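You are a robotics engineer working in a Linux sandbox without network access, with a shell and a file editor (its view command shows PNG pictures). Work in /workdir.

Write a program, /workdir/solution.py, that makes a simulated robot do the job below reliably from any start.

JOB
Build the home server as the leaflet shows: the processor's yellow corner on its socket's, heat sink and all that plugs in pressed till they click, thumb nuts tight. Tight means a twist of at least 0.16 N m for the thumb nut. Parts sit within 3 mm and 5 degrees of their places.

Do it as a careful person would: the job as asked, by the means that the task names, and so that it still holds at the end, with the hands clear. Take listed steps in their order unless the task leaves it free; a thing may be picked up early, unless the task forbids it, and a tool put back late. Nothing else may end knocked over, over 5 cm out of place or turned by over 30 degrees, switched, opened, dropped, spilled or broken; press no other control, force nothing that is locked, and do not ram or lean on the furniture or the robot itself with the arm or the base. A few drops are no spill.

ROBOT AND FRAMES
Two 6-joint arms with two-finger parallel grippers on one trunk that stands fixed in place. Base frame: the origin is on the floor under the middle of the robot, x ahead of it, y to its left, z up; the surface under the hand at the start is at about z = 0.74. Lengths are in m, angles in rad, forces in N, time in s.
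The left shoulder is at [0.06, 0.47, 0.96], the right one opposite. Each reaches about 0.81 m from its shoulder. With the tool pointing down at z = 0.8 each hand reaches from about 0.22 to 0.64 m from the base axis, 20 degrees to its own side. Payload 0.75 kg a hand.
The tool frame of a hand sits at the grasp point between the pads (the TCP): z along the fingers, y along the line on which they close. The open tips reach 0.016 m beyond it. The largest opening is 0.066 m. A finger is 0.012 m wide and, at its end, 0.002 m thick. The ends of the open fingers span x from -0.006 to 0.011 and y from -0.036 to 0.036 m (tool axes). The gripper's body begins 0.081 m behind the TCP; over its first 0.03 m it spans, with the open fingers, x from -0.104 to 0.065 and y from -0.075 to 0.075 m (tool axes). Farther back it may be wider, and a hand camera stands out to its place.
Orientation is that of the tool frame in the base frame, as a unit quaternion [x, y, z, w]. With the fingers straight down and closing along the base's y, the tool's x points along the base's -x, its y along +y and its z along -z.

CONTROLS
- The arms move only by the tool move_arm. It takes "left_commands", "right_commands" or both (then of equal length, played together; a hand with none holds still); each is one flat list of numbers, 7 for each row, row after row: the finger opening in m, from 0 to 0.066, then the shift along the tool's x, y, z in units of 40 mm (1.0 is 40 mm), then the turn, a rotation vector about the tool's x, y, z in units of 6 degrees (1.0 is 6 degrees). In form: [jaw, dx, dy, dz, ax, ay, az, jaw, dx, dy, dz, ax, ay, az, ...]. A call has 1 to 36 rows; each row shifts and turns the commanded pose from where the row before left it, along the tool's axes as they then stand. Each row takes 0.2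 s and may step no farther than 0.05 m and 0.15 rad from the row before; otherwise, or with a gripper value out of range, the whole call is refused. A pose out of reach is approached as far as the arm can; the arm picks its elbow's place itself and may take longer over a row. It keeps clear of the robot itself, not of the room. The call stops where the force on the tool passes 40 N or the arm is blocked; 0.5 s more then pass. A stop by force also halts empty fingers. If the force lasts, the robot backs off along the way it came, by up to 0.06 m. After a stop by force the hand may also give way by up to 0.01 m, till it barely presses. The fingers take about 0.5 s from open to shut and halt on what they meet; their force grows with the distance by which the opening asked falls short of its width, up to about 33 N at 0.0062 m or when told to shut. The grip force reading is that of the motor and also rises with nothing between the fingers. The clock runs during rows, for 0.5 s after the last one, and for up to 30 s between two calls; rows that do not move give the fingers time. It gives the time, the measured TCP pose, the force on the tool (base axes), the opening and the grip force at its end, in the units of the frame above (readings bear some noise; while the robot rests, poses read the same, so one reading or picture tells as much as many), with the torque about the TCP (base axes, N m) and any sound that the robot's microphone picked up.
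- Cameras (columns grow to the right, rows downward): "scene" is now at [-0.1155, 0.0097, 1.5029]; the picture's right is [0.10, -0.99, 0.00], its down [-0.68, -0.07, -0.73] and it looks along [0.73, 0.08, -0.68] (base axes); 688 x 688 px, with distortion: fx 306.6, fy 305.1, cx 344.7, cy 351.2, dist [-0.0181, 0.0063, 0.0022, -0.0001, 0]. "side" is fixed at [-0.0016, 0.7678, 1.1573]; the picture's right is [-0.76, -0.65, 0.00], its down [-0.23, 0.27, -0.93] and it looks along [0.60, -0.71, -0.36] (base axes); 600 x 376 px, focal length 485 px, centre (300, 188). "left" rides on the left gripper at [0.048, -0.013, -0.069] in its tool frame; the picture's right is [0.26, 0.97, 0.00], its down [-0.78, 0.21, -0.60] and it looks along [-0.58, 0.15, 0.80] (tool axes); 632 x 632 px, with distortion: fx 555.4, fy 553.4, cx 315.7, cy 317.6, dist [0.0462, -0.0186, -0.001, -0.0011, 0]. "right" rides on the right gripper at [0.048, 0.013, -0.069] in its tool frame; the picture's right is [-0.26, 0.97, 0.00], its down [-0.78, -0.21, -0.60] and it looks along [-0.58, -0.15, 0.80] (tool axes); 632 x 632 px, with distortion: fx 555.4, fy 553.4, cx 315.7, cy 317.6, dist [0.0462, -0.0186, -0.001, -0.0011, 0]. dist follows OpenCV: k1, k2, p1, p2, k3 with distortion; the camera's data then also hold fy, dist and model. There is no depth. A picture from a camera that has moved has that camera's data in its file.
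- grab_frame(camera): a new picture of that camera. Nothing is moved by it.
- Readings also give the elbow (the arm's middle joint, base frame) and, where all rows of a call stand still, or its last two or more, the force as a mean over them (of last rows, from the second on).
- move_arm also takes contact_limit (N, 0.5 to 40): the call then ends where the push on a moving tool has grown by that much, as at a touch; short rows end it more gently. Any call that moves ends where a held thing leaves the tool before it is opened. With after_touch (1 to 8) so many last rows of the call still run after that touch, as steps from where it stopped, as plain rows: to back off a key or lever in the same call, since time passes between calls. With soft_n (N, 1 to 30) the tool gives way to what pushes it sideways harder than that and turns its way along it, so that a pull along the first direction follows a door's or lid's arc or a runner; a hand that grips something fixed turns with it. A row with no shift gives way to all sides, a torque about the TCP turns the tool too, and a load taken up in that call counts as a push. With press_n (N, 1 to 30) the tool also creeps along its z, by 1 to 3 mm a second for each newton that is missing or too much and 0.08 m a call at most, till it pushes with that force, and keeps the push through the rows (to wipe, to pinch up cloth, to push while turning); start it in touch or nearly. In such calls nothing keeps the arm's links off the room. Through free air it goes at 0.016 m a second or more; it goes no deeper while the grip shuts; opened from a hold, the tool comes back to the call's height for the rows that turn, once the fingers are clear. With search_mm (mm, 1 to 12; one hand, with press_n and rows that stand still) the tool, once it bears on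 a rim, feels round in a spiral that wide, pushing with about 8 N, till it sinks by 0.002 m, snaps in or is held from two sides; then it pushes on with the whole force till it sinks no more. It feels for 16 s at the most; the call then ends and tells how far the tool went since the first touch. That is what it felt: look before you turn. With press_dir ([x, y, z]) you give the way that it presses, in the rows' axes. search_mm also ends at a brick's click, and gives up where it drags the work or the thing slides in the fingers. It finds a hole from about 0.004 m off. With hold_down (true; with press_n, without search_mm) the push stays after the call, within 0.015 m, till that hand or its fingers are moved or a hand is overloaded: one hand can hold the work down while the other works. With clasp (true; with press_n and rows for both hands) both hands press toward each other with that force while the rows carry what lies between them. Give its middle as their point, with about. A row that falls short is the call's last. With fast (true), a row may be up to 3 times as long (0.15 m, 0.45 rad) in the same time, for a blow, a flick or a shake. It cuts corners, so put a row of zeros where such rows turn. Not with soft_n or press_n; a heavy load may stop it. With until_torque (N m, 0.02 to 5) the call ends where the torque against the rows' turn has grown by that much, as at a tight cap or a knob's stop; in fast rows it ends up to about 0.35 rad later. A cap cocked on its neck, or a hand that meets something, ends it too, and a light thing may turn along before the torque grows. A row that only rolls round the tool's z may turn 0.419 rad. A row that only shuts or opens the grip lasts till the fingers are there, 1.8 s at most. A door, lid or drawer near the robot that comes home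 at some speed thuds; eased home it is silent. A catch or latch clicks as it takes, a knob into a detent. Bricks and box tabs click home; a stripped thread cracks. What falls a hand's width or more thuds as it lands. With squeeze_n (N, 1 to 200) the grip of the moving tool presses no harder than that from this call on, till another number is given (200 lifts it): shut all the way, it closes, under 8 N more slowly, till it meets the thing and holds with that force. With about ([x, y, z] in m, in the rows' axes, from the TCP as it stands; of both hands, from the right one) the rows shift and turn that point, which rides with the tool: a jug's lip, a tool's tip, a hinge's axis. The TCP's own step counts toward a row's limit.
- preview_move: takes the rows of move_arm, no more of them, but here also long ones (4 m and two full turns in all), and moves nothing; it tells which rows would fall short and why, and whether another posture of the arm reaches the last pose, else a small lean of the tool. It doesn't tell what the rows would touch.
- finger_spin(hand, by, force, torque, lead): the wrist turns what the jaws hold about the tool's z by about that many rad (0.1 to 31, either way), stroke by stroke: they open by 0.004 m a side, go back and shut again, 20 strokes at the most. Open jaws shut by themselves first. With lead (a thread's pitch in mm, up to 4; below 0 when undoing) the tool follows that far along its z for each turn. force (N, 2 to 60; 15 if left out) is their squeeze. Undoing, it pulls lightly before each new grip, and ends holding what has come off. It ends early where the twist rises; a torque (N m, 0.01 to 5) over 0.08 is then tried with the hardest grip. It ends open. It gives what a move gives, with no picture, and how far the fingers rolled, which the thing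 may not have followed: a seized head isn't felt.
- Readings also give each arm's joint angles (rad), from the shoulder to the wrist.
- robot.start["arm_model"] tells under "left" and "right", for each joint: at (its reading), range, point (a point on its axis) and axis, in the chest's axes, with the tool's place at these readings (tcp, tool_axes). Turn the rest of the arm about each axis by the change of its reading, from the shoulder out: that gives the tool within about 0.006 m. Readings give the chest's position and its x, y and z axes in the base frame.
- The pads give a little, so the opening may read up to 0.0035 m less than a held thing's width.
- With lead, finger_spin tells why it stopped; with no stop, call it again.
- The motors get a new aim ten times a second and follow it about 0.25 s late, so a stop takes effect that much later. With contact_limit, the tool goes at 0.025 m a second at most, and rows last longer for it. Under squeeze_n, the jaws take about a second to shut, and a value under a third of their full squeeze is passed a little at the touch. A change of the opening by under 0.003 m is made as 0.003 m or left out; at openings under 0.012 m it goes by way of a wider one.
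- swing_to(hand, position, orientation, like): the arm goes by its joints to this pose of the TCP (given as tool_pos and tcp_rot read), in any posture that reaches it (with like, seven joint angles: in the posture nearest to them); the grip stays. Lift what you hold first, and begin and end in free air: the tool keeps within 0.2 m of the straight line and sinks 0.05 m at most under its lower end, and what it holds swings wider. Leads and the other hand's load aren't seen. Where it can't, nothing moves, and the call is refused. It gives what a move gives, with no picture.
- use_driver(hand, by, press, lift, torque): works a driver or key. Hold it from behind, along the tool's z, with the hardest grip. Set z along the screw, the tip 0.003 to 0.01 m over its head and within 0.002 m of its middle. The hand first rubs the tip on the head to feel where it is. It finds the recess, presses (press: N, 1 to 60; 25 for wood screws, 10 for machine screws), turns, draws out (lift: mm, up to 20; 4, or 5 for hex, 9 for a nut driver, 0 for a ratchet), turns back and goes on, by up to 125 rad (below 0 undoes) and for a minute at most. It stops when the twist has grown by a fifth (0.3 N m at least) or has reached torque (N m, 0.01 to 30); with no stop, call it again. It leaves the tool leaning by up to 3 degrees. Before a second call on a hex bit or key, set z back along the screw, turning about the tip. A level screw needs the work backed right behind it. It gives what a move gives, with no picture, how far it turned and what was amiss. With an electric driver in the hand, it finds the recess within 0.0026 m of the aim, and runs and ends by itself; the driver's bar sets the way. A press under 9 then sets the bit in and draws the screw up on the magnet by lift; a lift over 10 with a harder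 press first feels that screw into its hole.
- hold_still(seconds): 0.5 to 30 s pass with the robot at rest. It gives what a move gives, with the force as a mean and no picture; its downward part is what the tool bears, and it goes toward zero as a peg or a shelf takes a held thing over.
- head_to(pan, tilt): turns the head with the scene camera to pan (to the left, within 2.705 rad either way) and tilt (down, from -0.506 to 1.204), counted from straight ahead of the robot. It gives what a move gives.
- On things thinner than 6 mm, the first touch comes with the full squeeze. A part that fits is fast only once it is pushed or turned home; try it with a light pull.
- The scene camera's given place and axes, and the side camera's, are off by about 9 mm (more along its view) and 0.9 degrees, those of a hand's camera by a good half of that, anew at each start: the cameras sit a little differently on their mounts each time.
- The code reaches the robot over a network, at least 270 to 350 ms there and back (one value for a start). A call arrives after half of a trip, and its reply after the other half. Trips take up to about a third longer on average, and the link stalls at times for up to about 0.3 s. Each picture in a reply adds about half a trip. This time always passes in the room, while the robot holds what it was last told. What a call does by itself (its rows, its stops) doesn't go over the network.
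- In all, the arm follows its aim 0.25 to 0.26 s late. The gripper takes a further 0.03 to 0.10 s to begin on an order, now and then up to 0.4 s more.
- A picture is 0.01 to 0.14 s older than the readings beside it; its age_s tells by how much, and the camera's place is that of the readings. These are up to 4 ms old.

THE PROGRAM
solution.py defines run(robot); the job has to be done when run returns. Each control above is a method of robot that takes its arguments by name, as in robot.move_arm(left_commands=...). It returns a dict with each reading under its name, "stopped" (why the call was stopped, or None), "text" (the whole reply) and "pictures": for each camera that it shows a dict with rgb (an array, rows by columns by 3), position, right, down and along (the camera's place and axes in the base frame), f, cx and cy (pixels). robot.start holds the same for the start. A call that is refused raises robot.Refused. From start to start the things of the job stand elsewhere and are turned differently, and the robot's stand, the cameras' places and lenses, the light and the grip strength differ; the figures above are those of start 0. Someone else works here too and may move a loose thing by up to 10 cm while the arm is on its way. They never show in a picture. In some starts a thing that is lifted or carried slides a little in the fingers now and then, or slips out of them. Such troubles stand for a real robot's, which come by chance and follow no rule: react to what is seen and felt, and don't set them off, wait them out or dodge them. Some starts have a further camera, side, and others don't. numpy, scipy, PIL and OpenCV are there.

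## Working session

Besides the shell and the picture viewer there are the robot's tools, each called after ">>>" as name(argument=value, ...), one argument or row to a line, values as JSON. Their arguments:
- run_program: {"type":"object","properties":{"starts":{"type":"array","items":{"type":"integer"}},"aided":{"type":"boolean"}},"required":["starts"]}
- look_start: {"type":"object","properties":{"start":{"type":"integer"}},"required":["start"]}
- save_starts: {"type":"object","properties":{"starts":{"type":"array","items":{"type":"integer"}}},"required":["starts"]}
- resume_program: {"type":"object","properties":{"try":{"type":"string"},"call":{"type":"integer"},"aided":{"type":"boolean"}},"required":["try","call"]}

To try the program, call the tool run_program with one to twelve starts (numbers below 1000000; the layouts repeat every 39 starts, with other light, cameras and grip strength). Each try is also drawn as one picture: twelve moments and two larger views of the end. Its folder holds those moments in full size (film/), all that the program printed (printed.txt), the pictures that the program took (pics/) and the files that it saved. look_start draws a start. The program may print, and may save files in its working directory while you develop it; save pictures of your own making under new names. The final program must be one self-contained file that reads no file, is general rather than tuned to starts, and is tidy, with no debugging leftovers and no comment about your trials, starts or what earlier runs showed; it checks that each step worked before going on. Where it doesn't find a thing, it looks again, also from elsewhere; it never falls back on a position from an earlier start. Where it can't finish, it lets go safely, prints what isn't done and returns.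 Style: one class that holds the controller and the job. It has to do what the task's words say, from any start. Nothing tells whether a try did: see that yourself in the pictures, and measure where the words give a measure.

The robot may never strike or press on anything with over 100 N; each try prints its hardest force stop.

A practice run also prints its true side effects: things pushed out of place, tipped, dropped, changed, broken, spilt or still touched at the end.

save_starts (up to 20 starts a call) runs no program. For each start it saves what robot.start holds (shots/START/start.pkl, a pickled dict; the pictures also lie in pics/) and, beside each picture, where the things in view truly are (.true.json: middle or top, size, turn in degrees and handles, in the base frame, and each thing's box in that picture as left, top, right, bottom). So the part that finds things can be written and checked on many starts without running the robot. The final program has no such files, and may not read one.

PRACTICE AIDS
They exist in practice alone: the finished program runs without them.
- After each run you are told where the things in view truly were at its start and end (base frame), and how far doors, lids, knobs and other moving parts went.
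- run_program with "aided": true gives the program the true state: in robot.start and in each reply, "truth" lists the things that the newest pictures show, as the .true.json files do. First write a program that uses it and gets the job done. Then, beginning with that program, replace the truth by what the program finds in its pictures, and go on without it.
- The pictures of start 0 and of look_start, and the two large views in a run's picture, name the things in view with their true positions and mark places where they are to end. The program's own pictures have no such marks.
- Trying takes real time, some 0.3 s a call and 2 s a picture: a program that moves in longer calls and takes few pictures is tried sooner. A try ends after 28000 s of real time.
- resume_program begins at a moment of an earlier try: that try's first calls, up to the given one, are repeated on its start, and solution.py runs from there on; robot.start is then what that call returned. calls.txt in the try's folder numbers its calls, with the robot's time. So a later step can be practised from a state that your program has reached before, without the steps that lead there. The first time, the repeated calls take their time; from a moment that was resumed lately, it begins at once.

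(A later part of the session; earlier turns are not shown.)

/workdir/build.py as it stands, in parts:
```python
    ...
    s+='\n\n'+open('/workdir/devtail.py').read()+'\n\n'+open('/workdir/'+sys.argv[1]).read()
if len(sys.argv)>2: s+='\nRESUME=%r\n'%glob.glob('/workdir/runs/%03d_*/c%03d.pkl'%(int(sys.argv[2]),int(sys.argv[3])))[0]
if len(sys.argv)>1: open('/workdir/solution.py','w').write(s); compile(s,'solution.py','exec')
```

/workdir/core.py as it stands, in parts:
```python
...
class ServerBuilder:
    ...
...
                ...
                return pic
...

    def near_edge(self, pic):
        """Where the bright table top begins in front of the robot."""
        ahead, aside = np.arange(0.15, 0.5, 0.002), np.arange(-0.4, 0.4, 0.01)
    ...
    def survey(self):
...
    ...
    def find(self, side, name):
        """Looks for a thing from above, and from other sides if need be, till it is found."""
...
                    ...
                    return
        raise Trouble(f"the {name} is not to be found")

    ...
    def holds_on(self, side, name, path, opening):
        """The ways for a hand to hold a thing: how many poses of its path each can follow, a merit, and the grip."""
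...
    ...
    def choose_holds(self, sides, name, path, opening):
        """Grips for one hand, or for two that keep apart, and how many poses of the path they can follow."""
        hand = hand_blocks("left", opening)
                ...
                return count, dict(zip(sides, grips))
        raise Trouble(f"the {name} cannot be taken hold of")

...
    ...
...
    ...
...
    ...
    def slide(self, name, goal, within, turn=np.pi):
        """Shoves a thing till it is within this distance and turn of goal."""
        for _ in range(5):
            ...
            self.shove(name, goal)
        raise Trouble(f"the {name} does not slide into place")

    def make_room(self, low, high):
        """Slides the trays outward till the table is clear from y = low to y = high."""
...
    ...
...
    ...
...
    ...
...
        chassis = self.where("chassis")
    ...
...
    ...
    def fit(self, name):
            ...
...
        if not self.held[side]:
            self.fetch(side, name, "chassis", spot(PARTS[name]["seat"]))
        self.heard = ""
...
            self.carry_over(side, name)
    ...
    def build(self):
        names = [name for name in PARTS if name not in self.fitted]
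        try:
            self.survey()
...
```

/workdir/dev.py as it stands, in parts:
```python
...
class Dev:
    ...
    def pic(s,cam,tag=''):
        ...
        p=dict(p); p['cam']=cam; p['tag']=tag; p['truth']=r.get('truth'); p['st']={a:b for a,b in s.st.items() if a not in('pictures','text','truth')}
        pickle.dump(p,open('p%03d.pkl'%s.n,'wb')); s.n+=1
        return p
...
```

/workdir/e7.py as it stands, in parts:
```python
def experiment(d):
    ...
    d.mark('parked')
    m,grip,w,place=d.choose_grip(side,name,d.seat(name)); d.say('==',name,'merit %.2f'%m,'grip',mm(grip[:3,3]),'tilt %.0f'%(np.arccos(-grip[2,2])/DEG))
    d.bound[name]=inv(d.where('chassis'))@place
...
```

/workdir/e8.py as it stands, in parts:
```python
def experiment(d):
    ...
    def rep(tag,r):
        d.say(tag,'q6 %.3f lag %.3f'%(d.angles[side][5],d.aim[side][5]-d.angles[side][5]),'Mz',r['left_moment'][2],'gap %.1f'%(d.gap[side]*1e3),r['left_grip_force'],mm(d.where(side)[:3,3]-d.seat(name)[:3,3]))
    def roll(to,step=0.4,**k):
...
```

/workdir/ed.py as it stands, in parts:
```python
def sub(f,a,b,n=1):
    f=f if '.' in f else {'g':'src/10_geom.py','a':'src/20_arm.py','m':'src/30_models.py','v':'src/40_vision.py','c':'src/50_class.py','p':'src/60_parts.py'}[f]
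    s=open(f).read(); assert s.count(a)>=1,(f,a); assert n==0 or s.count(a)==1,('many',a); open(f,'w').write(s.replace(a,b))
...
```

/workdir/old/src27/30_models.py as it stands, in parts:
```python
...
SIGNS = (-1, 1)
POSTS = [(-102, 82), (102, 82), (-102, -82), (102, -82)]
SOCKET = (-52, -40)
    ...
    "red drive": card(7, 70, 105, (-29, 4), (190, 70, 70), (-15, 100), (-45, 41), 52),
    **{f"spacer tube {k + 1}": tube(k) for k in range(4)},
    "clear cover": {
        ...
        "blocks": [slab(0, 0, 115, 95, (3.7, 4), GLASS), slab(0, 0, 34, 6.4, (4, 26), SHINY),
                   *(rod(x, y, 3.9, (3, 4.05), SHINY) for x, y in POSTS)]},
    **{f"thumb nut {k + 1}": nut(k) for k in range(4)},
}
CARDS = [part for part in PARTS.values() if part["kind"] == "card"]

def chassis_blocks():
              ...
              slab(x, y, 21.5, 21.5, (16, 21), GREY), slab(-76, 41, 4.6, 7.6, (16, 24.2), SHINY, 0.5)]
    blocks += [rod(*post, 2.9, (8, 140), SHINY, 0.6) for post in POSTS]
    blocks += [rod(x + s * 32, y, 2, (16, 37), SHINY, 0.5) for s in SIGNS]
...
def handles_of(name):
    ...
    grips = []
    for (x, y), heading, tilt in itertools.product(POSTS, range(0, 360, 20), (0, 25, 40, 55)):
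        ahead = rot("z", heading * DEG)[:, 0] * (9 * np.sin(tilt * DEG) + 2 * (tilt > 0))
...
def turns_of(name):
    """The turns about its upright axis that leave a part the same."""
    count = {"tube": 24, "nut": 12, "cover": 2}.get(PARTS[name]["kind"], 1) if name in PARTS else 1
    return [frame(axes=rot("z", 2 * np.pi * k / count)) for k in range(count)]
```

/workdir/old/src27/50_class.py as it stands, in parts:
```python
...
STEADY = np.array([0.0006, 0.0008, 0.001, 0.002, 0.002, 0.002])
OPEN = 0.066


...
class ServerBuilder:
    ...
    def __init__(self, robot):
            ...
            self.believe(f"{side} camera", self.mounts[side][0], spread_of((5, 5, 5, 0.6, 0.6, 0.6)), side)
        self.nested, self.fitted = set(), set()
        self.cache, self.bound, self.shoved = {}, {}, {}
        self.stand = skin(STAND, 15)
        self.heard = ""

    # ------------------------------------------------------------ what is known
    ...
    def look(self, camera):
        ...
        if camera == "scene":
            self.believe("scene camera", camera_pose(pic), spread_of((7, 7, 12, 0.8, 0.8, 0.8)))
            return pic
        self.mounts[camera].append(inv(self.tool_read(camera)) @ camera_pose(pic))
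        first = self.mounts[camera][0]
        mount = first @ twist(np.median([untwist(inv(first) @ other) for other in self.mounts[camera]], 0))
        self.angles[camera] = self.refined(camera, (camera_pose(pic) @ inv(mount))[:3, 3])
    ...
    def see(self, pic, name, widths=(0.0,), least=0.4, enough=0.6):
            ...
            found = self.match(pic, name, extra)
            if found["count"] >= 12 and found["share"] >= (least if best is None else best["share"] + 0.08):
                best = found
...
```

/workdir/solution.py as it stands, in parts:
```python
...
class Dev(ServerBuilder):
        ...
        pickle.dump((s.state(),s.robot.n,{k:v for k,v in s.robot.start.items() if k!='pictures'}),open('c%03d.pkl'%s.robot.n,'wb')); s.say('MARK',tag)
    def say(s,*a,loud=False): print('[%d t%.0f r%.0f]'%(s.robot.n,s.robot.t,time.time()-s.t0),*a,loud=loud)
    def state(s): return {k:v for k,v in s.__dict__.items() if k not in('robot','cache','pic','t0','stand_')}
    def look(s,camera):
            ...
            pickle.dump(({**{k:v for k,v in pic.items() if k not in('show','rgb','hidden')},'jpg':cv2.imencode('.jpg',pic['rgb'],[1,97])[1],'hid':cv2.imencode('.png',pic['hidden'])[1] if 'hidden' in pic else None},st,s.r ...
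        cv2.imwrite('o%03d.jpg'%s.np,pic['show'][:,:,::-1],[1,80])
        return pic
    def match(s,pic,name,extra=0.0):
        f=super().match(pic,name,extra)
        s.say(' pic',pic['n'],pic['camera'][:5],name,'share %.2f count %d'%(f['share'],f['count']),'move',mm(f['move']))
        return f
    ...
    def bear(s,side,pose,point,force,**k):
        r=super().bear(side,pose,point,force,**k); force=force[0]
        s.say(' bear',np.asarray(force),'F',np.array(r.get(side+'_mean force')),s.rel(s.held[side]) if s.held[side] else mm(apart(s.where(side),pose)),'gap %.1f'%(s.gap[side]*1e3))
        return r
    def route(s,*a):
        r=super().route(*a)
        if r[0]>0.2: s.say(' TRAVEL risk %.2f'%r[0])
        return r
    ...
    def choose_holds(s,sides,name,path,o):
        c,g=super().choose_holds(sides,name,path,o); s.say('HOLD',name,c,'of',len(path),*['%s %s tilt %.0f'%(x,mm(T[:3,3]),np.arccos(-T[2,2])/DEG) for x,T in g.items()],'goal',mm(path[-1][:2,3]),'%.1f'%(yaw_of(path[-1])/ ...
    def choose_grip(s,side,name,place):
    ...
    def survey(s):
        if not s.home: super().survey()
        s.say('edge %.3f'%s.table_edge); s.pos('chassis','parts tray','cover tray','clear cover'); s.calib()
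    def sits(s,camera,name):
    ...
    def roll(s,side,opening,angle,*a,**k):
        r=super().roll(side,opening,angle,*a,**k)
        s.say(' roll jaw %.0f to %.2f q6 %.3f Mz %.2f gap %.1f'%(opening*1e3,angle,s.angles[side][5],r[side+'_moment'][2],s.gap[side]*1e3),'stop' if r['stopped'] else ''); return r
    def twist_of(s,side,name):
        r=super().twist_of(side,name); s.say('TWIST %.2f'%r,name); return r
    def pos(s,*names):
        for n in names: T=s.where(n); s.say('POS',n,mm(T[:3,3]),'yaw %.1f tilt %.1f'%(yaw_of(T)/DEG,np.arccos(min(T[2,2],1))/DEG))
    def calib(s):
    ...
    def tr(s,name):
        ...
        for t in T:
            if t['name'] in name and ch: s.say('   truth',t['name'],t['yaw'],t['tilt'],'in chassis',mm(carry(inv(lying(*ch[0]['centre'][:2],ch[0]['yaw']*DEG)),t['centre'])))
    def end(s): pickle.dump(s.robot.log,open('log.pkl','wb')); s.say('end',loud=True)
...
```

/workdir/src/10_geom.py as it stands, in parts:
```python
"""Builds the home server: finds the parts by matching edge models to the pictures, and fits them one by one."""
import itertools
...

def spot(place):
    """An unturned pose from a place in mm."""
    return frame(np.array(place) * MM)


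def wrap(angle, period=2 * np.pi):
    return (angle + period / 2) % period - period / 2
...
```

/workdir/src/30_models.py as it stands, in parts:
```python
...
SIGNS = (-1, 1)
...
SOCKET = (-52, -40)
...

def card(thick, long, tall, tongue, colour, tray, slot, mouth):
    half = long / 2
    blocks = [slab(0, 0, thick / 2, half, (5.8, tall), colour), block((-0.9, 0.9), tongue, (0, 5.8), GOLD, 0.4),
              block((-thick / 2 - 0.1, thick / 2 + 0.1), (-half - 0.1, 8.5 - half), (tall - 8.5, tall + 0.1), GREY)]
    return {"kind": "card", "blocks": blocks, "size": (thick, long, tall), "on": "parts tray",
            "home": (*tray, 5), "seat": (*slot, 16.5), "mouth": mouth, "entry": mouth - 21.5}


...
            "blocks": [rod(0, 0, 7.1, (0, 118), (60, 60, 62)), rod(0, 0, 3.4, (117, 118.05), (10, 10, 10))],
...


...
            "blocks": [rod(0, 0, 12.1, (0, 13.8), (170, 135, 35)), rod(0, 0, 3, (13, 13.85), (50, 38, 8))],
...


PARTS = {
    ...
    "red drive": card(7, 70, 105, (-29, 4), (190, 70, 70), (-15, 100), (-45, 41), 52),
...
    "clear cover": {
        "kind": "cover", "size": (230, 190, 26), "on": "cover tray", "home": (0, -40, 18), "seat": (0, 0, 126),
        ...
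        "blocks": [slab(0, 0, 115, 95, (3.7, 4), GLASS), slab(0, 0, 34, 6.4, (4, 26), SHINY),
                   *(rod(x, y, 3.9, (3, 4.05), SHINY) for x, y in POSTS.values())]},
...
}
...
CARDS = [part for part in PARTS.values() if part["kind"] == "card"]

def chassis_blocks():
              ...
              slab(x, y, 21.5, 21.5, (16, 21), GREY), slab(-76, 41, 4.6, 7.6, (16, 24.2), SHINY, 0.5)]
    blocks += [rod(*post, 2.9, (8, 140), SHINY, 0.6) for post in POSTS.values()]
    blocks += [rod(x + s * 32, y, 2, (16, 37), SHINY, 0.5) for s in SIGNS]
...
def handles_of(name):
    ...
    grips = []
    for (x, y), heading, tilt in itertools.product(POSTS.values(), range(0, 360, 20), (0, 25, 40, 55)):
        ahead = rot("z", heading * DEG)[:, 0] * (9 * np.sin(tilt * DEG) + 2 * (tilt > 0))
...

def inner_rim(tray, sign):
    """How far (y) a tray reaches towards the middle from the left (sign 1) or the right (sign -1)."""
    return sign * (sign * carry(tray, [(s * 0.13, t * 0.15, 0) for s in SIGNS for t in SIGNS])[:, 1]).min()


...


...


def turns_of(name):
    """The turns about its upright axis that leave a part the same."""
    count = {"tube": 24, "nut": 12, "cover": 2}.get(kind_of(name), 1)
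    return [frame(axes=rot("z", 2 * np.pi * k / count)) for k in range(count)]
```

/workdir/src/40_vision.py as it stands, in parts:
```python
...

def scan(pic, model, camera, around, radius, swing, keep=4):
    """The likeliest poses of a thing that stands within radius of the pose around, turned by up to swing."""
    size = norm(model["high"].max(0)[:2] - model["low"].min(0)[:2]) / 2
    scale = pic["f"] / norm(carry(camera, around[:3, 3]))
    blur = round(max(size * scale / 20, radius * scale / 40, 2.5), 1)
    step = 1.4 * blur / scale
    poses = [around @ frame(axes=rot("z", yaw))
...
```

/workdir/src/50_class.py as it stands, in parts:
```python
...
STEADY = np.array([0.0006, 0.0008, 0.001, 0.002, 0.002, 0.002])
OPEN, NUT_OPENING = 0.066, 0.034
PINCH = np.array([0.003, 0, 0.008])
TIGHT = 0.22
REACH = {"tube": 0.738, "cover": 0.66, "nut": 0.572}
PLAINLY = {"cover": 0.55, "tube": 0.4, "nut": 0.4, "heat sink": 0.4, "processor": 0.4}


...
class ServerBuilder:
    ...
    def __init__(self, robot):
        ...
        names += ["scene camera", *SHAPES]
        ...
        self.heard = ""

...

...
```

```bash
cd /workdir && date && mkdir -p old/src27 && cp src/*.py old/src27/ && cat > edit1.py <<'E'
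from ed import *
# ---- models
redef('m','card','''
def card(thick, long, tall, tongue, colour, tray, slot, mouth):
    half = long / 2
    blocks = [slab(0, 0, thick / 2, half, (5.8, tall), colour), block((-0.9, 0.9), tongue, (0, 5.8), GOLD, 0.4),
              block((-thick / 2 - 0.1, thick / 2 + 0.1), (-half - 0.1, 8.5 - half), (tall - 8.5, tall + 0.1), GREY)]
    return {"kind": "card", "blocks": blocks, "size": (thick, long, tall), "on": "parts tray",
            "home": (*tray, 5), "seat": (*slot, 16.5), "mouth": mouth, "entry": mouth - 21.5}
''')
redef('m','tube','''
def tube(post, across):
    return {"kind": "tube", "size": (14, 14, 118), "on": "cover tray", "home": (across, 108, 4),
            "blocks": [rod(0, 0, 7.1, (0, 118), (60, 60, 62)), rod(0, 0, 3.4, (117, 118.05), (10, 10, 10))],
            "seat": (*POSTS[post], 8), "entry": 132}
''')
redef('m','nut','''
def nut(post, tray):
    return {"kind": "nut", "size": (24, 24, 14), "on": "parts tray", "home": (*tray, 4),
            "blocks": [rod(0, 0, 12.1, (0, 13.8), (170, 135, 35)), rod(0, 0, 3, (13, 13.85), (50, 38, 8))],
            "seat": (*POSTS[post], 130), "entry": 10}
''')
sub('m','POSTS = [(-102, 82), (102, 82), (-102, -82), (102, -82)]','POSTS = {"far left": (-102, 82), "near left": (-102, -82), "far right": (102, 82), "near right": (102, -82)}')
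sub('m','''    **{f"spacer tube {k + 1}": tube(k) for k in range(4)},''','''    **{f"{post} spacer tube": tube(post, across) for post, across in zip(POSTS, (-90, 30, -30, 90))},''')
sub('m','''for x, y in POSTS)]},
    **{f"thumb nut {k + 1}": nut(k) for k in range(4)},
}
''','''for x, y in POSTS.values())]},
    **{f"{post} thumb nut": nut(post, tray) for post, tray in (("far right", (85, -115)), ("near right", (85, -60)),
                                                               ("near left", (25, -115)), ("far left", (25, -60)))},
}
TRAYS = ("parts tray", "cover tray")
''')
sub('m','for post in POSTS]','for post in POSTS.values()]')
sub('m','itertools.product(POSTS, range','itertools.product(POSTS.values(), range')
sub('m','def turns_of(name):','''def kind_of(name):
    return PARTS[name]["kind"] if name in PARTS else name


def hand_for(name):
    """The hand that fits a part: the one beside its tray or, for a nut, beside its post."""
    on_right = PARTS[name]["seat"][0] > 0 if kind_of(name) == "nut" else PARTS[name]["on"] == "cover tray"
    return SIDES[on_right]


def turns_of(name):''')
sub('m','.get(PARTS[name]["kind"], 1) if name in PARTS else 1','.get(kind_of(name), 1)')
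sub('v','''(3, 2))




def scan''','''(3, 2))


def scan''')
s=open('src/40_vision.py').read().rstrip('\n'); open('src/40_vision.py','w').write(s+'\n\n\n')
# ---- class
sub('c','''        self.cache, self.bound, self.shoved = {}, {}, {}
        self.stand = skin(STAND, 15)
        self.heard = ""
''','''        self.cache, self.bound, self.home = {}, {}, {}
        self.stand = skin(STAND, 15)
        self.table_edge = None
        self.heard = ""
''')
sub('c','''            self.believe("scene camera", camera_pose(pic), spread_of((7, 7, 12, 0.8, 0.8, 0.8)))
            return pic
''','''            if pic["camera"] in self.value:
                self.believe(pic["camera"], self.value[pic["camera"]], spread_of((2, 2, 3, 0.15, 0.15, 0.15)))
            else:
                self.believe(pic["camera"], camera_pose(pic), spread_of((7, 7, 12, 0.8, 0.8, 0.8)))
            return pic
''')
sub('c','''np.median([untwist(inv(first) @ other) for other in self.mounts[camera]], 0)''','''np.median([untwist(inv(first) @ later) for later in self.mounts[camera]], 0)''')
sub('c','''if found["count"] >= 12 and found["share"] >= (least if best is None else best["share"] + 0.08):''','''if found["count"] >= 9 and found["share"] >= (least if best is None else best["share"] + 0.08):''')
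redef('c','hunt','''
    def hunt(self, pic, name, around, radius, least=0.4, swing=np.pi):
        """Searches a picture for a thing that stands within radius of a pose, turned by up to swing either way."""
        parent, before = self.parent[name], (self.value.get(name), self.cov.copy())
        guesses, step = scan(pic, self.model(name), inv(self.where(pic["camera"])), around, radius,
                             min(swing, np.pi / len(turns_of(name))))
        taken = [self.where(twin)[:2, 3] for twin in self.things() if twin != name and kind_of(twin) == kind_of(name)]
        loose = name in PARTS
        close, best = spread_of((step / MM / 2, step / MM / 2, 1 + 2 * loose, 0.05 + loose, 0.05 + loose, 2)), None
        for guess in guesses:
            if all(norm(guess[:2, 3] - place) > 0.012 for place in taken):
                self.believe(name, inv(self.where(parent)) @ guess, close, parent)
                found = self.match(pic, name)
                if found["count"] >= 12 and found["share"] >= (least if best is None else best["share"]):
                    best = {**found, "guess": self.value[name]}
        if best is None:
            self.value[name], self.cov = before
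            if before[0] is None:
                del self.value[name]
            return False
        wide = spread_of((40, 40, 0, 0, 0, 15))
        self.believe(name, best["guess"], close, parent)
        self.accept({**best, "extra": wide, "doubt": best["doubt"] + wide})
        self.nested.discard(name)
        return True
''')
redef('c','locate','''
    def locate(self, pic, name, least=0.4):
        """Looks for a thing where it was and, if it is not plainly there, wherever it may have been pushed to."""
        share = self.see(pic, name, [spread_of((s, s, 0, 0, 0, s / 3)) for s in (0.5, 4)], least, 0.5)
        if share > 0.5:
            return True
        return self.hunt(pic, name, self.where(name), 0.11, max(share + 0.12, 0.45), 30 * DEG) or share > 0
''')
redef('c','travel','''
    def route(self, side, goal, end):
        """The lowest clear way to a pose and its readings, end: how much it cuts into the margins, and its readings."""
        room, start = self.clearance(side, self.in_way_of(side)), self.where(side)
        ends = [(room(pose) - 0.003, pose) for pose in (start, goal)]
        routes = []
        for height in (0, *np.arange(min(start[2, 3], goal[2, 3]) + 0.03, TABLE_Z + 0.4, 0.03)):
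            up, down = self.lifted(side, start, height), self.lifted(side, goal, height)[::-1]
            route = up + up[-1:] + down[:1] + down + [end]
            worst = 0.0
            for a, b in itertools.pairwise([self.angles[side], *route]):
                count = int(np.abs((b - a) * [1, 1, 1, 0.5, 0.5, 0.25]).max() / 0.025) + 2
                for angles in np.linspace(a, b, count)[1:]:
                    pose = forward(self.chain[side], angles + self.value[f"{side} joints"])
                    wanted = min(0.028, *(least + 0.4 * norm(apart(pose, near) * [1, 1, 0, 0.1, 0.1, 0.1])
                                          for least, near in ends))
                    worst = max(worst, (wanted - room(pose)) / max(wanted, 0.01))
            routes.append((worst + 0.002 * len(routes), route))
            if worst < 0.1:
                break
        return min(routes, key=lambda option: option[0])

    def travel(self, side, goal):
        """Takes the tool to a pose in free air, over whatever stands in between."""
        end = self.solve(side, goal)
        if end is None:
            raise Trouble(f"the {side} hand cannot reach that far")
        if np.abs(end - self.angles[side]).max() < 0.02 and abs(self.gap[side] - self.jaw[side]) < 0.003:
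            return
        risk, route = self.route(side, goal, end)
        if risk > 0.85:
            raise Trouble(f"the {side} hand has no clear way")
        last = route[-2] if len(route) > 1 else self.angles[side]
        route.insert(-1, end + (last - end) * min(1, 0.03 / max(norm(last - end), 1e-6)))
        if self.drive({side: route}, step=0.025 if self.held[side] else 0.04, still=2)["stopped"]:
            raise Trouble(f"the {side} hand was stopped on its way")
''')
redef('c','park','''
    def park(self, side, aside=0.36):
        self.travel(side, frame((0.36, aside if side == "left" else -aside, TABLE_Z + 0.31), DOWN))
''')
sub('c','''        if not self.held[side]:
            self.jaw[side] = OPEN
        room = self.clearance(side, self.in_way_of(side))
''','''        room = self.clearance(side, self.in_way_of(side), None if self.held[side] else OPEN)
''')
sub('c','''                self.travel(side, pose)
                return True
''','''                if not self.held[side] and room(self.where(side)) > 0.01:
                    self.jaw[side] = OPEN
                self.travel(side, pose)
                return True
''')
E
python3 edit1.py
cat > src/55_stage.py <<'E'

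    # ------------------------------------------------------------ finding the things

    def overview(self):
        """Finds the chassis and the two trays beside it in a picture from the head; gives that picture."""
        for attempt, (pan, tilt) in enumerate(((0, 0), (0, 0.85), (0.2, 0.7), (-0.2, 0.95))):
            for side in SIDES:
                self.park(side, 0.36 + 0.05 * attempt)
            if attempt:
                self.call("head_to", pan=pan, tilt=tilt)
            for name in ("scene camera", "chassis", *TRAYS):
                self.value.pop(name, None)
                self.parent[name] = None
            pic = self.look("scene")
            if self.hunt(pic, "chassis", lying(0.47, 0, 0), 0.22) and all(
                    self.hunt(pic, tray, lying(0.47, self.where("chassis")[1, 3] + aside, 0), 0.2)
                    for tray, aside in zip(TRAYS, (0.28, -0.28))):
                return pic
        raise Trouble("the chassis and its trays are not in sight")

    def near_edge(self, pic):
        """Where the bright table top begins in front of the robot."""
        ahead, aside = np.arange(0.15, 0.5, 0.002), np.arange(-0.4, 0.4, 0.01)
        points = np.stack(np.broadcast_arrays(ahead[:, None], aside, TABLE_Z), -1)
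        uv = pixels(pic, carry(inv(self.where(pic["camera"])), points)).astype(np.float32)
        blue = np.percentile(cv2.remap(smooth(pic, 1.0), uv, None, cv2.INTER_LINEAR)[..., 2], 70, axis=1)
        return ahead[np.argmax(blue > 0.75 * blue.max())]

    def survey(self):
        """Finds the things and the table's edge, and lets each hand learn its errors by looking at them."""
        self.parent.update({name: part["on"] for name, part in PARTS.items()})
        self.nested = set(PARTS) - {"clear cover"}
        pic = self.overview()
        for name, part in PARTS.items():
            self.believe(name, spot(part["home"]), spread_of((0.4, 0.4, 0.2, 0.2, 0.2, 0.4)), part["on"])
        for side, tray, inward in zip(SIDES, TRAYS, (-DEG, DEG)):
            for distance, heading, tilt in ((0.34, 20, 0), (0.25, -80, 0), (0.25, 110, 0), (0.25, 30, 35)):
                if self.vantage(side, self.where(tray)[:3, 3] + 0.03 * UP, distance, heading * inward, tilt * DEG):
                    self.locate(self.look(side), tray)
            self.find(side, "chassis")
            self.learn_friction(side)
            self.park(side)
        self.find("right", "clear cover")
        self.table_edge = self.near_edge(pic)
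        self.home = {name: self.where(name) for name in ("chassis", *TRAYS)}

    def find(self, side, name):
        """Looks for a thing from above, and from other sides if need be, till it is found."""
        place, support = self.where(name)[:3, 3], self.parent[name]
        outward = place - self.chain[side]["point"][1]
        distance = {"chassis": 0.33, "cover": 0.38}.get(kind_of(name), 0.27)
        doubts = [spread_of((s, s, 0, 0, 0, s / 2)) for s in (0.5, 6)]
        for turn, tilt in ((0, 0), (60, 10), (-60, 10)):
            if self.vantage(side, place + 0.02 * UP, distance, np.arctan2(*outward[1::-1]) + turn * DEG, tilt * DEG):
                pic = self.look(side)
                if support:
                    self.locate(pic, support, 0.3)
                share = self.see(pic, name, doubts)
                if share > 0.65 or self.hunt(pic, name, self.where(name), 0.12, max(share + 0.1, 0.45)) or share:
                    if support and share <= 0.65:
                        self.see(pic, name, (0.0, spread_of((2, 2, 6, 5, 5, 1))), enough=1)
                    return
        raise Trouble(f"the {name} is not to be found")

    # ------------------------------------------------------------ sliding the chassis and the trays

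    def holds_on(self, side, name, path, opening):
        """The ways for a hand to hold a thing: how many poses of its path each can follow, a merit, and the grip."""
        riders = [part for part in PARTS if self.parent[part] == name]
        room, passing = (self.clearance(side, points[points[:, 2] > TABLE_Z + 0.015], opening)
                         for points in (self.obstacles(), self.obstacles(ignore=[name, *riders])))
        options = []
        for grip, cost in handles_of(name):
            eases = []
            for pose in path:
                angles = self.solve(side, pose @ grip)
                if angles is None or ease_of(self.chain[side], angles) < 0.15:
                    break
                eases.append(ease_of(self.chain[side], angles))
            approach = [path[0] @ grip @ frame((0, 0, -back)) for back in (0, 0.025, 0.05)]
            merit = self.merit(side, approach, room) if eases else 0
            if merit > 0:
                count = next((k for k in range(len(eases)) if passing(path[k] @ grip) < 0.004), len(eases))
                options.append((count, merit + min(eases) - cost, grip))
        return options

    def choose_holds(self, sides, name, path, opening):
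        """Grips for one hand, or for two that keep apart, and how many poses of the path they can follow."""
        hand = hand_blocks("left", opening)
        boxes, points = bounds(hand), skin(hand, 15)
        teams = itertools.product(*(self.holds_on(side, name, path, opening) for side in sides))
        for team in sorted(teams, key=lambda team: (-min(hold[0] for hold in team), -sum(hold[1] for hold in team))):
            count, grips = min(hold[0] for hold in team), [hold[2] for hold in team]
            if count < min(3, len(path)):
                break
            spans = [(pose @ grips[0] - pose @ grips[-1])[1, 3] for pose in path[:count]]
            left, right = path[0] @ grips[0], path[0] @ grips[-1]
            if len(sides) == 1 or (min(spans) > 0.1 and room_around(boxes, left, carry(right, points)) >= 0.03):
                return count, dict(zip(sides, grips))
        raise Trouble(f"the {name} cannot be taken hold of")

    def haul(self, sides, path):
        """Leads what the hands hold along a path, learning on the way how hard each must pull; ends at a snag."""
        grips = {side: inv(path[0]) @ self.where(side) for side in sides}
        pulls = {side: np.zeros(3) for side in sides}
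        for k, pose in enumerate(path[1:] + path[-1:] * 4, 2):
            postures = {side: self.solve(side, pose @ grips[side]) for side in sides}
            if any(angles is None for angles in postures.values()):
                return
            aims = {side: [self.aims_for(side, [postures[side]])[0] + self.strain(side, PINCH, pulls[side])]
                    for side in sides}
            if self.play(aims, step=0.007, still=0)["stopped"] or min(self.gap[side] for side in sides) < 0.001:
                return
            misses = {side: (carry(pose @ grips[side], PINCH) - carry(self.where(side), PINCH))[:2] for side in sides}
            worst = max(norm(miss) for miss in misses.values())
            if (k >= len(path) and worst < 0.004) or worst > 0.032:
                return
            for side, miss in misses.items():
                give = jacobian(self.chain[side], self.true_angles(side))[:2]
                more = 0.8 * np.linalg.solve(give / STIFFNESS @ give.T, miss)
                pull = pulls[side][:2] + more * min(1, 6 / max(norm(more), 1))
                pulls[side][:2] = pull * min(1, 20 / max(norm(pull), 1))

    def footing(self, sides):
        """A level frame that goes along with what these hands hold."""
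        tools = [self.where(side) for side in sides]
        points = np.array([carry(tool, PINCH) for tool in tools])
        across = points[0] - points[1] if len(sides) == 2 else tools[0][:3, 1]
        return lying(*points.mean(0)[:2], np.arctan2(across[1], across[0]))

    def shove(self, name, *goals):
        """Slides the chassis with both hands, or a tray with one, by way of these poses."""
        sides = SIDES if name == "chassis" else (SIDES[TRAYS.index(name)],)
        path = [self.where(name)]
        for start, goal in itertools.pairwise((path[0], *goals)):
            span = apart(goal, start)
            count = int((norm(span[:2]) + 0.13 * abs(span[5])) / 0.018) + 1
            path += [between(start, goal, k / count) for k in range(1, count + 1)]
        opening = 0.032 if name == "chassis" else 0.014
        for side in SIDES:
            self.park(side)
        count, grips = self.choose_holds(sides, name, path, opening)
        for side in sides:
            self.reach_for(side, name, grips[side], opening)
        for side in sides:
            self.set_jaw(side, 0)
        before = inv(self.footing(sides)) @ self.where(name)
        self.haul(sides, path[:count])
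        for side in sides:
            self.relax(side)
        self.value[name] = self.footing(sides) @ before
        self.loosen(name, spread_of((3, 3, 0, 0, 0, 1.5)))
        for side in sides:
            self.set_jaw(side, opening)
            self.back_off(side)
        for side in sides[::-1]:
            self.park(side)
        self.locate(self.look("scene"), name, 0.3)

    def slide(self, name, goal, within, turn=np.pi):
        """Shoves a thing till it is within this distance and turn of goal."""
        for _ in range(5):
            miss = apart(goal, self.where(name))
            if norm(miss[:2]) < within and abs(miss[5]) < turn:
                return
            self.shove(name, goal)
        raise Trouble(f"the {name} does not slide into place")

    def make_room(self, low, high):
        """Slides the trays outward till the table is clear from y = low to y = high."""
        for name, sign, limit in zip(TRAYS, (1, -1), (high, low)):
            for _ in range(3):
                tray = self.where(name)
                need = sign * (limit - inner_rim(tray, sign))
                if need < 0.006:
                    break
                way = [shifted(tray, (0, sign * (need + 0.006), 0))]
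                if name == "cover tray":
                    self.straighten_cover()
                    if self.home[name][1, 3] - way[0][1, 3] > 0.02:
                        # Out at the table's end the tray only passes along the front, clear of what stands behind.
                        nearer = (min(0, self.table_edge + 0.1 - tray[0, 3]), 0, 0)
                        way = [shifted(tray, nearer), shifted(way[0], nearer)]
                self.shove(name, *way)

    def straighten_cover(self):
        """Lays a cover that hangs over its tray's rim back in the middle."""
        name, home = "clear cover", spot(PARTS["clear cover"]["home"])
        off = untwist(inv(home) @ self.value[name])
        if self.parent[name] == "cover tray" and norm(off[:2]) + 0.1 * abs(wrap(off[5], np.pi)) > 0.018:
            self.park("left")
            self.fetch("right", name, "cover tray", home)
            self.set_down("right", name)

    def within_reach(self, name, chassis, margin=0.0):
        """Whether a part's hand can fit it with the chassis at this pose."""
        kind = kind_of(name)
        place = carry(chassis, np.array(PARTS[name]["seat"]) * MM * (kind in REACH))
        return norm((place - self.chain[hand_for(name)]["point"][1])[:2]) < REACH.get(kind, 0.556) - margin

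    def stage(self, names):
        """Stands the chassis square on the table where the first of these parts, and most after it, are in reach."""
        chassis = self.where("chassis")
        ahead, askew = max(0.365, self.table_edge + 0.1), abs(wrap(yaw_of(chassis) + np.pi / 2))
        if askew < 7 * DEG and -0.02 < chassis[0, 3] - ahead < 0.025 and self.within_reach(names[0], chassis):
            return

        def worth(place):
            served = itertools.takewhile(lambda name: self.within_reach(name, place, 0.007), names)
            return len(list(served)), -abs(place[1, 3] - self.home["chassis"][1, 3])

        work = max((lying(ahead, y, -np.pi / 2, chassis[2, 3]) for y in np.arange(-0.1, 0.14, 0.003)), key=worth)
        low, high = work[1, 3] - 0.124, work[1, 3] + 0.124
        if askew > 22 * DEG:
            aside = max(inner_rim(self.where("cover tray"), -1) + 0.158, work[1, 3] - 0.035)
            pivot = (max(0.4, self.table_edge + 0.15), aside, chassis[2, 3])
            self.make_room(min(low, aside - 0.158), max(high, aside + 0.158))
            self.slide("chassis", frame(pivot, chassis[:3, :3]), 0.012)
            self.slide("chassis", frame(pivot, work[:3, :3]), 0.03, 15 * DEG)
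        self.make_room(low, high)
        self.slide("chassis", work, 0.007, 4 * DEG)

    def tidy_up(self):
        """Slides the trays back to where they stood, with the server between them."""
        astray = [name for name in TRAYS if norm(apart(self.home[name], self.where(name))[:2]) > 0.03]
        rims = [inner_rim(self.home[name], sign) for name, sign in zip(TRAYS, (1, -1))]
        chassis = self.where("chassis")
        if astray and not rims[1] + 0.11 < chassis[1, 3] < rims[0] - 0.11:
            self.slide("chassis", shifted(chassis, (0, np.mean(rims) - chassis[1, 3], 0)), 0.02)
        for name, sign, rim in zip(TRAYS, (1, -1), rims):
            if name in astray:
                short = max(0, sign * (self.where("chassis")[1, 3] - rim) + 0.124)
                goal, tray = shifted(self.home[name], (0, sign * short, 0)), self.where(name)
                self.shove(name, shifted(goal, (tray[0, 3] - goal[0, 3], 0, 0)), goal)
                self.slide(name, goal, 0.018, 15 * DEG)
E
cat > src/60_parts.py <<'E'

    # ------------------------------------------------------------ taking a part

    def merit(self, side, poses, room):
        """How well the tool can pass through these poses; below 0 if it cannot."""
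        postures = [self.solve(side, pose) for pose in poses]
        if any(angles is None for angles in postures):
            return -9.0
        ease = min(ease_of(self.chain[side], angles) for angles in postures)
        twisted = max(0.1 * abs(angles[3]) + 0.02 * abs(angles[5]) for angles in postures)
        space = min(room(pose) for pose in poses)
        return min(ease, 0.7) - twisted + min(space, 0.012) / 0.012 if space > 0.002 else space / 0.004 - 1.5

    def choose_grip(self, side, name, place):
        """The best grip for taking a part to place: its merit, the grip, its width, and the place, turned to suit."""
        kind, entry = kind_of(name), PARTS[name]["entry"] * MM
        points = self.obstacles(ignore=(name,))
        if kind == "processor":
            points = points[points[:, 2] > TABLE_Z + 0.027]
        rises = (0.04 * (kind == "tube"), entry / 2, entry + 0.012)
        start, options = self.where(name), []
        for grip, width, cost in grips_of(name):
            room = self.clearance(side, points, width + 0.009)
            taking = [(self.merit(side, (pose, raised(pose, 0.03), pose @ frame((0, 0, -0.04))), room), turn)
                      for turn in turns_of(name) for pose in [start @ turn @ grip]]
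            putting = [(self.merit(side, [raised(place @ turn @ grip, rise) for rise in rises], room), turn)
                       for turn in turns_of(name)]
            (take, first), (put, second) = (max(ways, key=lambda way: way[0]) for ways in (taking, putting))
            options.append((min(take, put) + 0.2 * max(take, put) - cost, min(take, put),
                            first @ grip, width, place @ second @ inv(first)))
        return max(options, key=lambda option: option[0])[1:]

    def reach_for(self, side, name, grip, opening):
        """Takes the open fingers round a thing, after a last look at it from just short of there."""
        kind = kind_of(name)
        standoffs = [self.where(name) @ grip @ frame((0, 0, -back)) for back in (0.06, 0.05, 0.04)]
        self.jaw[side] = opening
        self.travel(side, next((pose for pose in standoffs if self.solve(side, pose) is not None), standoffs[-1]))
        pic = self.look(side)
        shares = [self.see(pic, self.parent[name] or name, [spread_of((1.5, 1.5, 0, 0, 0, 0.4))], 0.35)]
        if name in PARTS:
            shares.append(self.see(pic, name, [spread_of((s, s, 0, 0, 0, s)) for s in (0.3, 3)]))
        if shares[-1] < PLAINLY.get(kind, 0) and name not in self.sought:
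            raise Trouble(f"the {name} is not where it was")
        goal = self.where(name) @ grip
        self.settle(side, goal @ frame((0, 0, -0.032)), within=2 * MM, height=4 * MM)
        fine = kind in (*TRAYS, "processor", "nut")
        self.glide(side, raised(goal, fine * 0.003))
        self.settle(side, goal, within=1.5 * MM, height=0.7 * MM if fine else 2 * MM)
        if norm(apart(goal, self.where(side))[:3]) > 0.006:
            raise Trouble(f"the fingers do not get round the {name}")

    def back_off(self, side, by=0.05):
        """Draws the open fingers straight back."""
        tool = self.where(side)
        path = self.straight(side, tool @ frame((0, 0, -by))) or self.lifted(side, tool, tool[2, 3] + by)
        self.drive({side: path}, step=0.015)

    def play_in_hand(self, name, sigmas):
        to_part = adjoint(inv(self.value[name]))
        return to_part @ spread_of(sigmas) @ to_part.T

    def fetch(self, side, name, support, place):
        """Takes hold of a part with a grip that also suits the place on a support that it is bound for."""
        merit, grip, width, goal = self.choose_grip(side, name, self.where(support) @ place)
        if merit < -2.2:
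            raise Trouble(f"the {side} hand has no good grip on the {name}")
        self.bound[name] = support, inv(self.where(support)) @ goal
        self.reach_for(side, name, grip, width + 0.012)
        self.set_jaw(side, 0)
        if not max(width - 0.004, 0.0015) < self.gap[side] < width + 0.003:
            self.set_jaw(side, width + 0.012)
            raise Trouble(f"the fingers missed the {name}")
        # The pads centre and square the part, but leave it free to slide between them.
        error = untwist(inv(self.where(side)) @ self.where(name) @ grip) * [1, 0, 1, 0, 1, 0]
        self.believe(name, twist(error) @ inv(grip), 0, side)
        self.loosen(name, self.play_in_hand(name, (0.7, 0.3, 0.7, 0.4, 0.6, 0.6)))
        self.nested.discard(name)
        self.held[side] = name
        if not self.entered(name):
            self.lift(side, 0.028, step=0.008)
            self.check_hold(side)

    def check_hold(self, side):
        name = self.held[side]
        if self.gap[side] < max(min(PARTS[name]["size"][:2]) * MM * (kind_of(name) != "cover") - 0.005, 0.0015):
            raise Trouble(f"the {name} has slipped out of the fingers")

    # ------------------------------------------------------------ putting it in its place

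    def goal_of(self, name):
        support, place = self.bound[name]
        return self.where(support) @ place

    def tool_for(self, name, rise):
        """The tool's pose that has the held part this high over its goal."""
        return raised(self.goal_of(name), rise) @ inv(self.value[name])

    def rise_of(self, name):
        return self.where(name)[2, 3] - self.goal_of(name)[2, 3]

    def entered(self, name):
        """Whether a part has got into its guides or onto its post."""
        off = carry(inv(self.where("chassis") @ spot(PARTS[name]["seat"])), self.where(name)[:3, 3])
        return norm(off[:2]) < 0.004 and off[2] < max(PARTS[name]["entry"] * MM - 0.002, 0.002)

    def watch(self, side, name):
        """Takes the idle hand to where its camera sees, from the side, how a part goes in."""
        kind, inward = kind_of(name), -1 if side == "left" else 1
        if kind in REACH:
            distance, heading, tilt = {"tube": (0.3, 50, 25), "cover": (0.36, 60, 20), "nut": (0.32, 90, 40)}[kind]
            target = carry(self.where("chassis"), np.array([*PARTS[name]["seat"][:2], 125]) * MM)
        else:
            distance, heading, tilt = 0.42, 90, 30
            target = self.where("chassis")[:3, 3] + 0.06 * UP
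        if not self.vantage(side, target, distance, inward * heading * DEG, tilt * DEG):
            raise Trouble(f"the {side} hand finds no place to watch from")

    def carry_over(self, side, name):
        """Brings a held part to just over its seat, with the other hand watching."""
        low = self.tool_for(name, PARTS[name]["entry"] * MM + 0.014)
        if kind_of(name) in REACH:
            self.travel(side, low)
            self.watch(other(side), name)
        else:
            over = self.lifted(side, low, self.tool_for(name, 0.145)[2, 3])[-1]
            self.travel(side, forward(self.chain[side], over + self.value[f"{side} joints"]))
        self.check_hold(side)
        if not self.locate(self.look(other(side)), "chassis", 0.3):
            raise Trouble("the chassis is not where it was")
        if norm(apart(self.tool_for(name, PARTS[name]["entry"] * MM + 0.014), self.where(side))[:3]) > 0.02:
            self.travel(side, self.tool_for(name, PARTS[name]["entry"] * MM + 0.014))

    def line_up(self, side, name):
        """Finds out by eye how the part lies in the fingers and where its seat is, and puts the one over the other."""
        kind, entry = kind_of(name), PARTS[name]["entry"] * MM
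        eyes = SIDES if kind == "nut" else (other(side),) if kind in ("card", "tube", "cover") else (side,)
        for rise in (0.006, 0.004):
            self.check_hold(side)
            slides = [self.play_in_hand(name, (s, 0.05, s, 0.05, s, 0.05)) for s in (0.2, 3)]
            for camera in dict.fromkeys((side, *eyes)):
                pic = self.look(camera)
                self.see(pic, "chassis", least=0.33)
                if camera in eyes and not self.see(pic, name, slides, enough=1):
                    self.see(pic, name, [self.play_in_hand(name, (7, 0.1, 7, 0.1, 8, 0.1))], 0.5)
            self.settle(side, self.tool_for(name, entry + rise), self.value[name][:3, 3], rise / 4, 2.5 * MM)

    def push(self, side, name, force, wiggle=0.0, by=0.002):
        """Pushes a held part down its way, with a circling side force of wiggle (N) to free it."""
        forces = [np.array([wiggle * np.cos(a), wiggle * np.sin(a), -force]) for a in np.arange(9) * np.pi / 2]
        self.bear(side, self.tool_for(name, self.rise_of(name) - by), self.value[name][:3, 3],
                  (forces if wiggle else []) + [-force * UP], guided=True)

    def enter(self, side, name):
        """Lines a held part up and feels it into its guides or onto its post."""
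        entry = PARTS[name]["entry"] * MM
        for _ in range(3):
            self.line_up(side, name)
            self.bear(side, self.tool_for(name, entry - 0.004), self.value[name][:3, 3], [0 * UP], step=0.004)
            for force, wiggle in ((4, 0), (4, 2), (None, None)):
                if self.rise_of(name) < max(entry - 0.003, 0.002) + 0.001 * (kind_of(name) == "nut"):
                    return
                if force:
                    self.push(side, name, force, wiggle)
            self.relax(side)
            self.lift(side, 0.014, step=0.008)
            self.loosen(name, self.play_in_hand(name, (1, 0.3, 1, 0.5, 1.5, 0.5)))
        raise Trouble(f"the {name} does not go in")

    def press_home(self, side, name):
        """Pushes a held part straight down, ever harder; tells whether it clicked."""
        for _ in range(4):
            if self.rise_of(name) > 0.009:
                self.push(side, name, 3, by=min(self.rise_of(name) - 0.004, 0.015))
        for force, wiggle in ((10, 0), (18, 0), (25, 0), (25, 3), (31, 0)):
            if "snap" not in self.heard:
                self.push(side, name, force, wiggle)
        return "snap" in self.heard

    def run_down(self, side, name):
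        """Leads a held tube down its post as far as there is room for the hand."""
        hand, points = bounds(hand_blocks(side, self.gap[side] + 0.009)), self.in_way_of(side)
        rise = 0.05
        while rise > 0.006 and self.solve(side, self.tool_for(name, rise - 0.005)) is not None and room_around(
                hand, self.tool_for(name, rise - 0.005), points) > 0.005:
            rise -= 0.005
        self.glide(side, self.tool_for(name, rise), step=0.01, free=False)

    def let_go(self, side, name):
        """Opens the fingers round a part that has got to its goal."""
        self.relax(side)
        self.set_jaw(side, self.gap[side] + 0.009)
        support, place = self.bound[name]
        rise = 0 if kind_of(name) == "tube" else max(0.0, self.rise_of(name))
        self.held[side] = None
        self.believe(name, raised(place, rise), spread_of((1, 1, 2, 1, 1, 1)), support)

    def set_down(self, side, name):
        """Stands a held part on the flat place that it is bound for."""
        self.travel(side, self.tool_for(name, 0.018))
        self.check_hold(side)
        pic = self.look(side)
        self.see(pic, self.bound[name][0], least=0.33)
        self.see(pic, name, [self.play_in_hand(name, (s, 0.05, s, 0.05, s, 0.05)) for s in (0.2, 3)])
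        self.settle(side, self.tool_for(name, 0.006), self.value[name][:3, 3], 2 * MM, 2.5 * MM)
        self.push(side, name, 2, by=self.rise_of(name))
        self.let_go(side, name)
        self.believe(name, self.bound[name][1], spread_of((2, 2, 0.5, 0.3, 0.3, 2)), self.bound[name][0])
        self.lift(side, 0.035)

    def sits(self, camera, name):
        """Looks whether a part is in its seat."""
        pic = self.look(camera)
        self.see(pic, "chassis", least=0.33)
        seen = self.see(pic, name, (0.0, spread_of((2, 2, 3, 3, 3, 3))), 0.33)
        off = untwist(inv(self.goal_of(name)) @ self.where(name))
        return seen > 0 and norm(off[:3]) < 0.0027 and norm(off[3:5]) < 4.5 * DEG
E
cat > src/70_job.py <<'E'

    # ------------------------------------------------------------ the thumb nuts

    def roll(self, side, opening, angle, step=0.41, **options):
        """Sets the fingers, then rolls the tool about its own axis till its last joint reads angle."""
        self.jaw[side] = opening
        by = self.aim[side][5] - angle
        count = int(abs(by) / step) + 1
        rows = [opening, 0, 0, 0, 0, 0, 0] + [opening, 0, 0, 0, 0, 0, by / count / (6 * DEG)] * count
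        reply = self.call("move_arm", **{f"{side}_commands": rows}, **options)
        self.aim[side] = self.angles[side] + self.sag[side] if reply["stopped"] else np.r_[self.aim[side][:5], angle]
        self.asked[side] = np.r_[self.asked[side][:5], self.angles[side][5]]
        return reply

    def centre_on(self, side, name):
        """Puts the open fingers evenly round a nut on its post, with their tips just clear of the cover."""
        axes = rot("z", yaw_of(self.where(side) @ frame(axes=DOWN))) @ DOWN
        self.settle(side, frame(self.goal_of(name)[:3, 3] + 0.0198 * UP, axes), height=1.2 * MM, tries=3)

    def twist_of(self, side, name):
        """The torque that a nut bears: what a short turn takes with it in the fingers, less what it takes without."""
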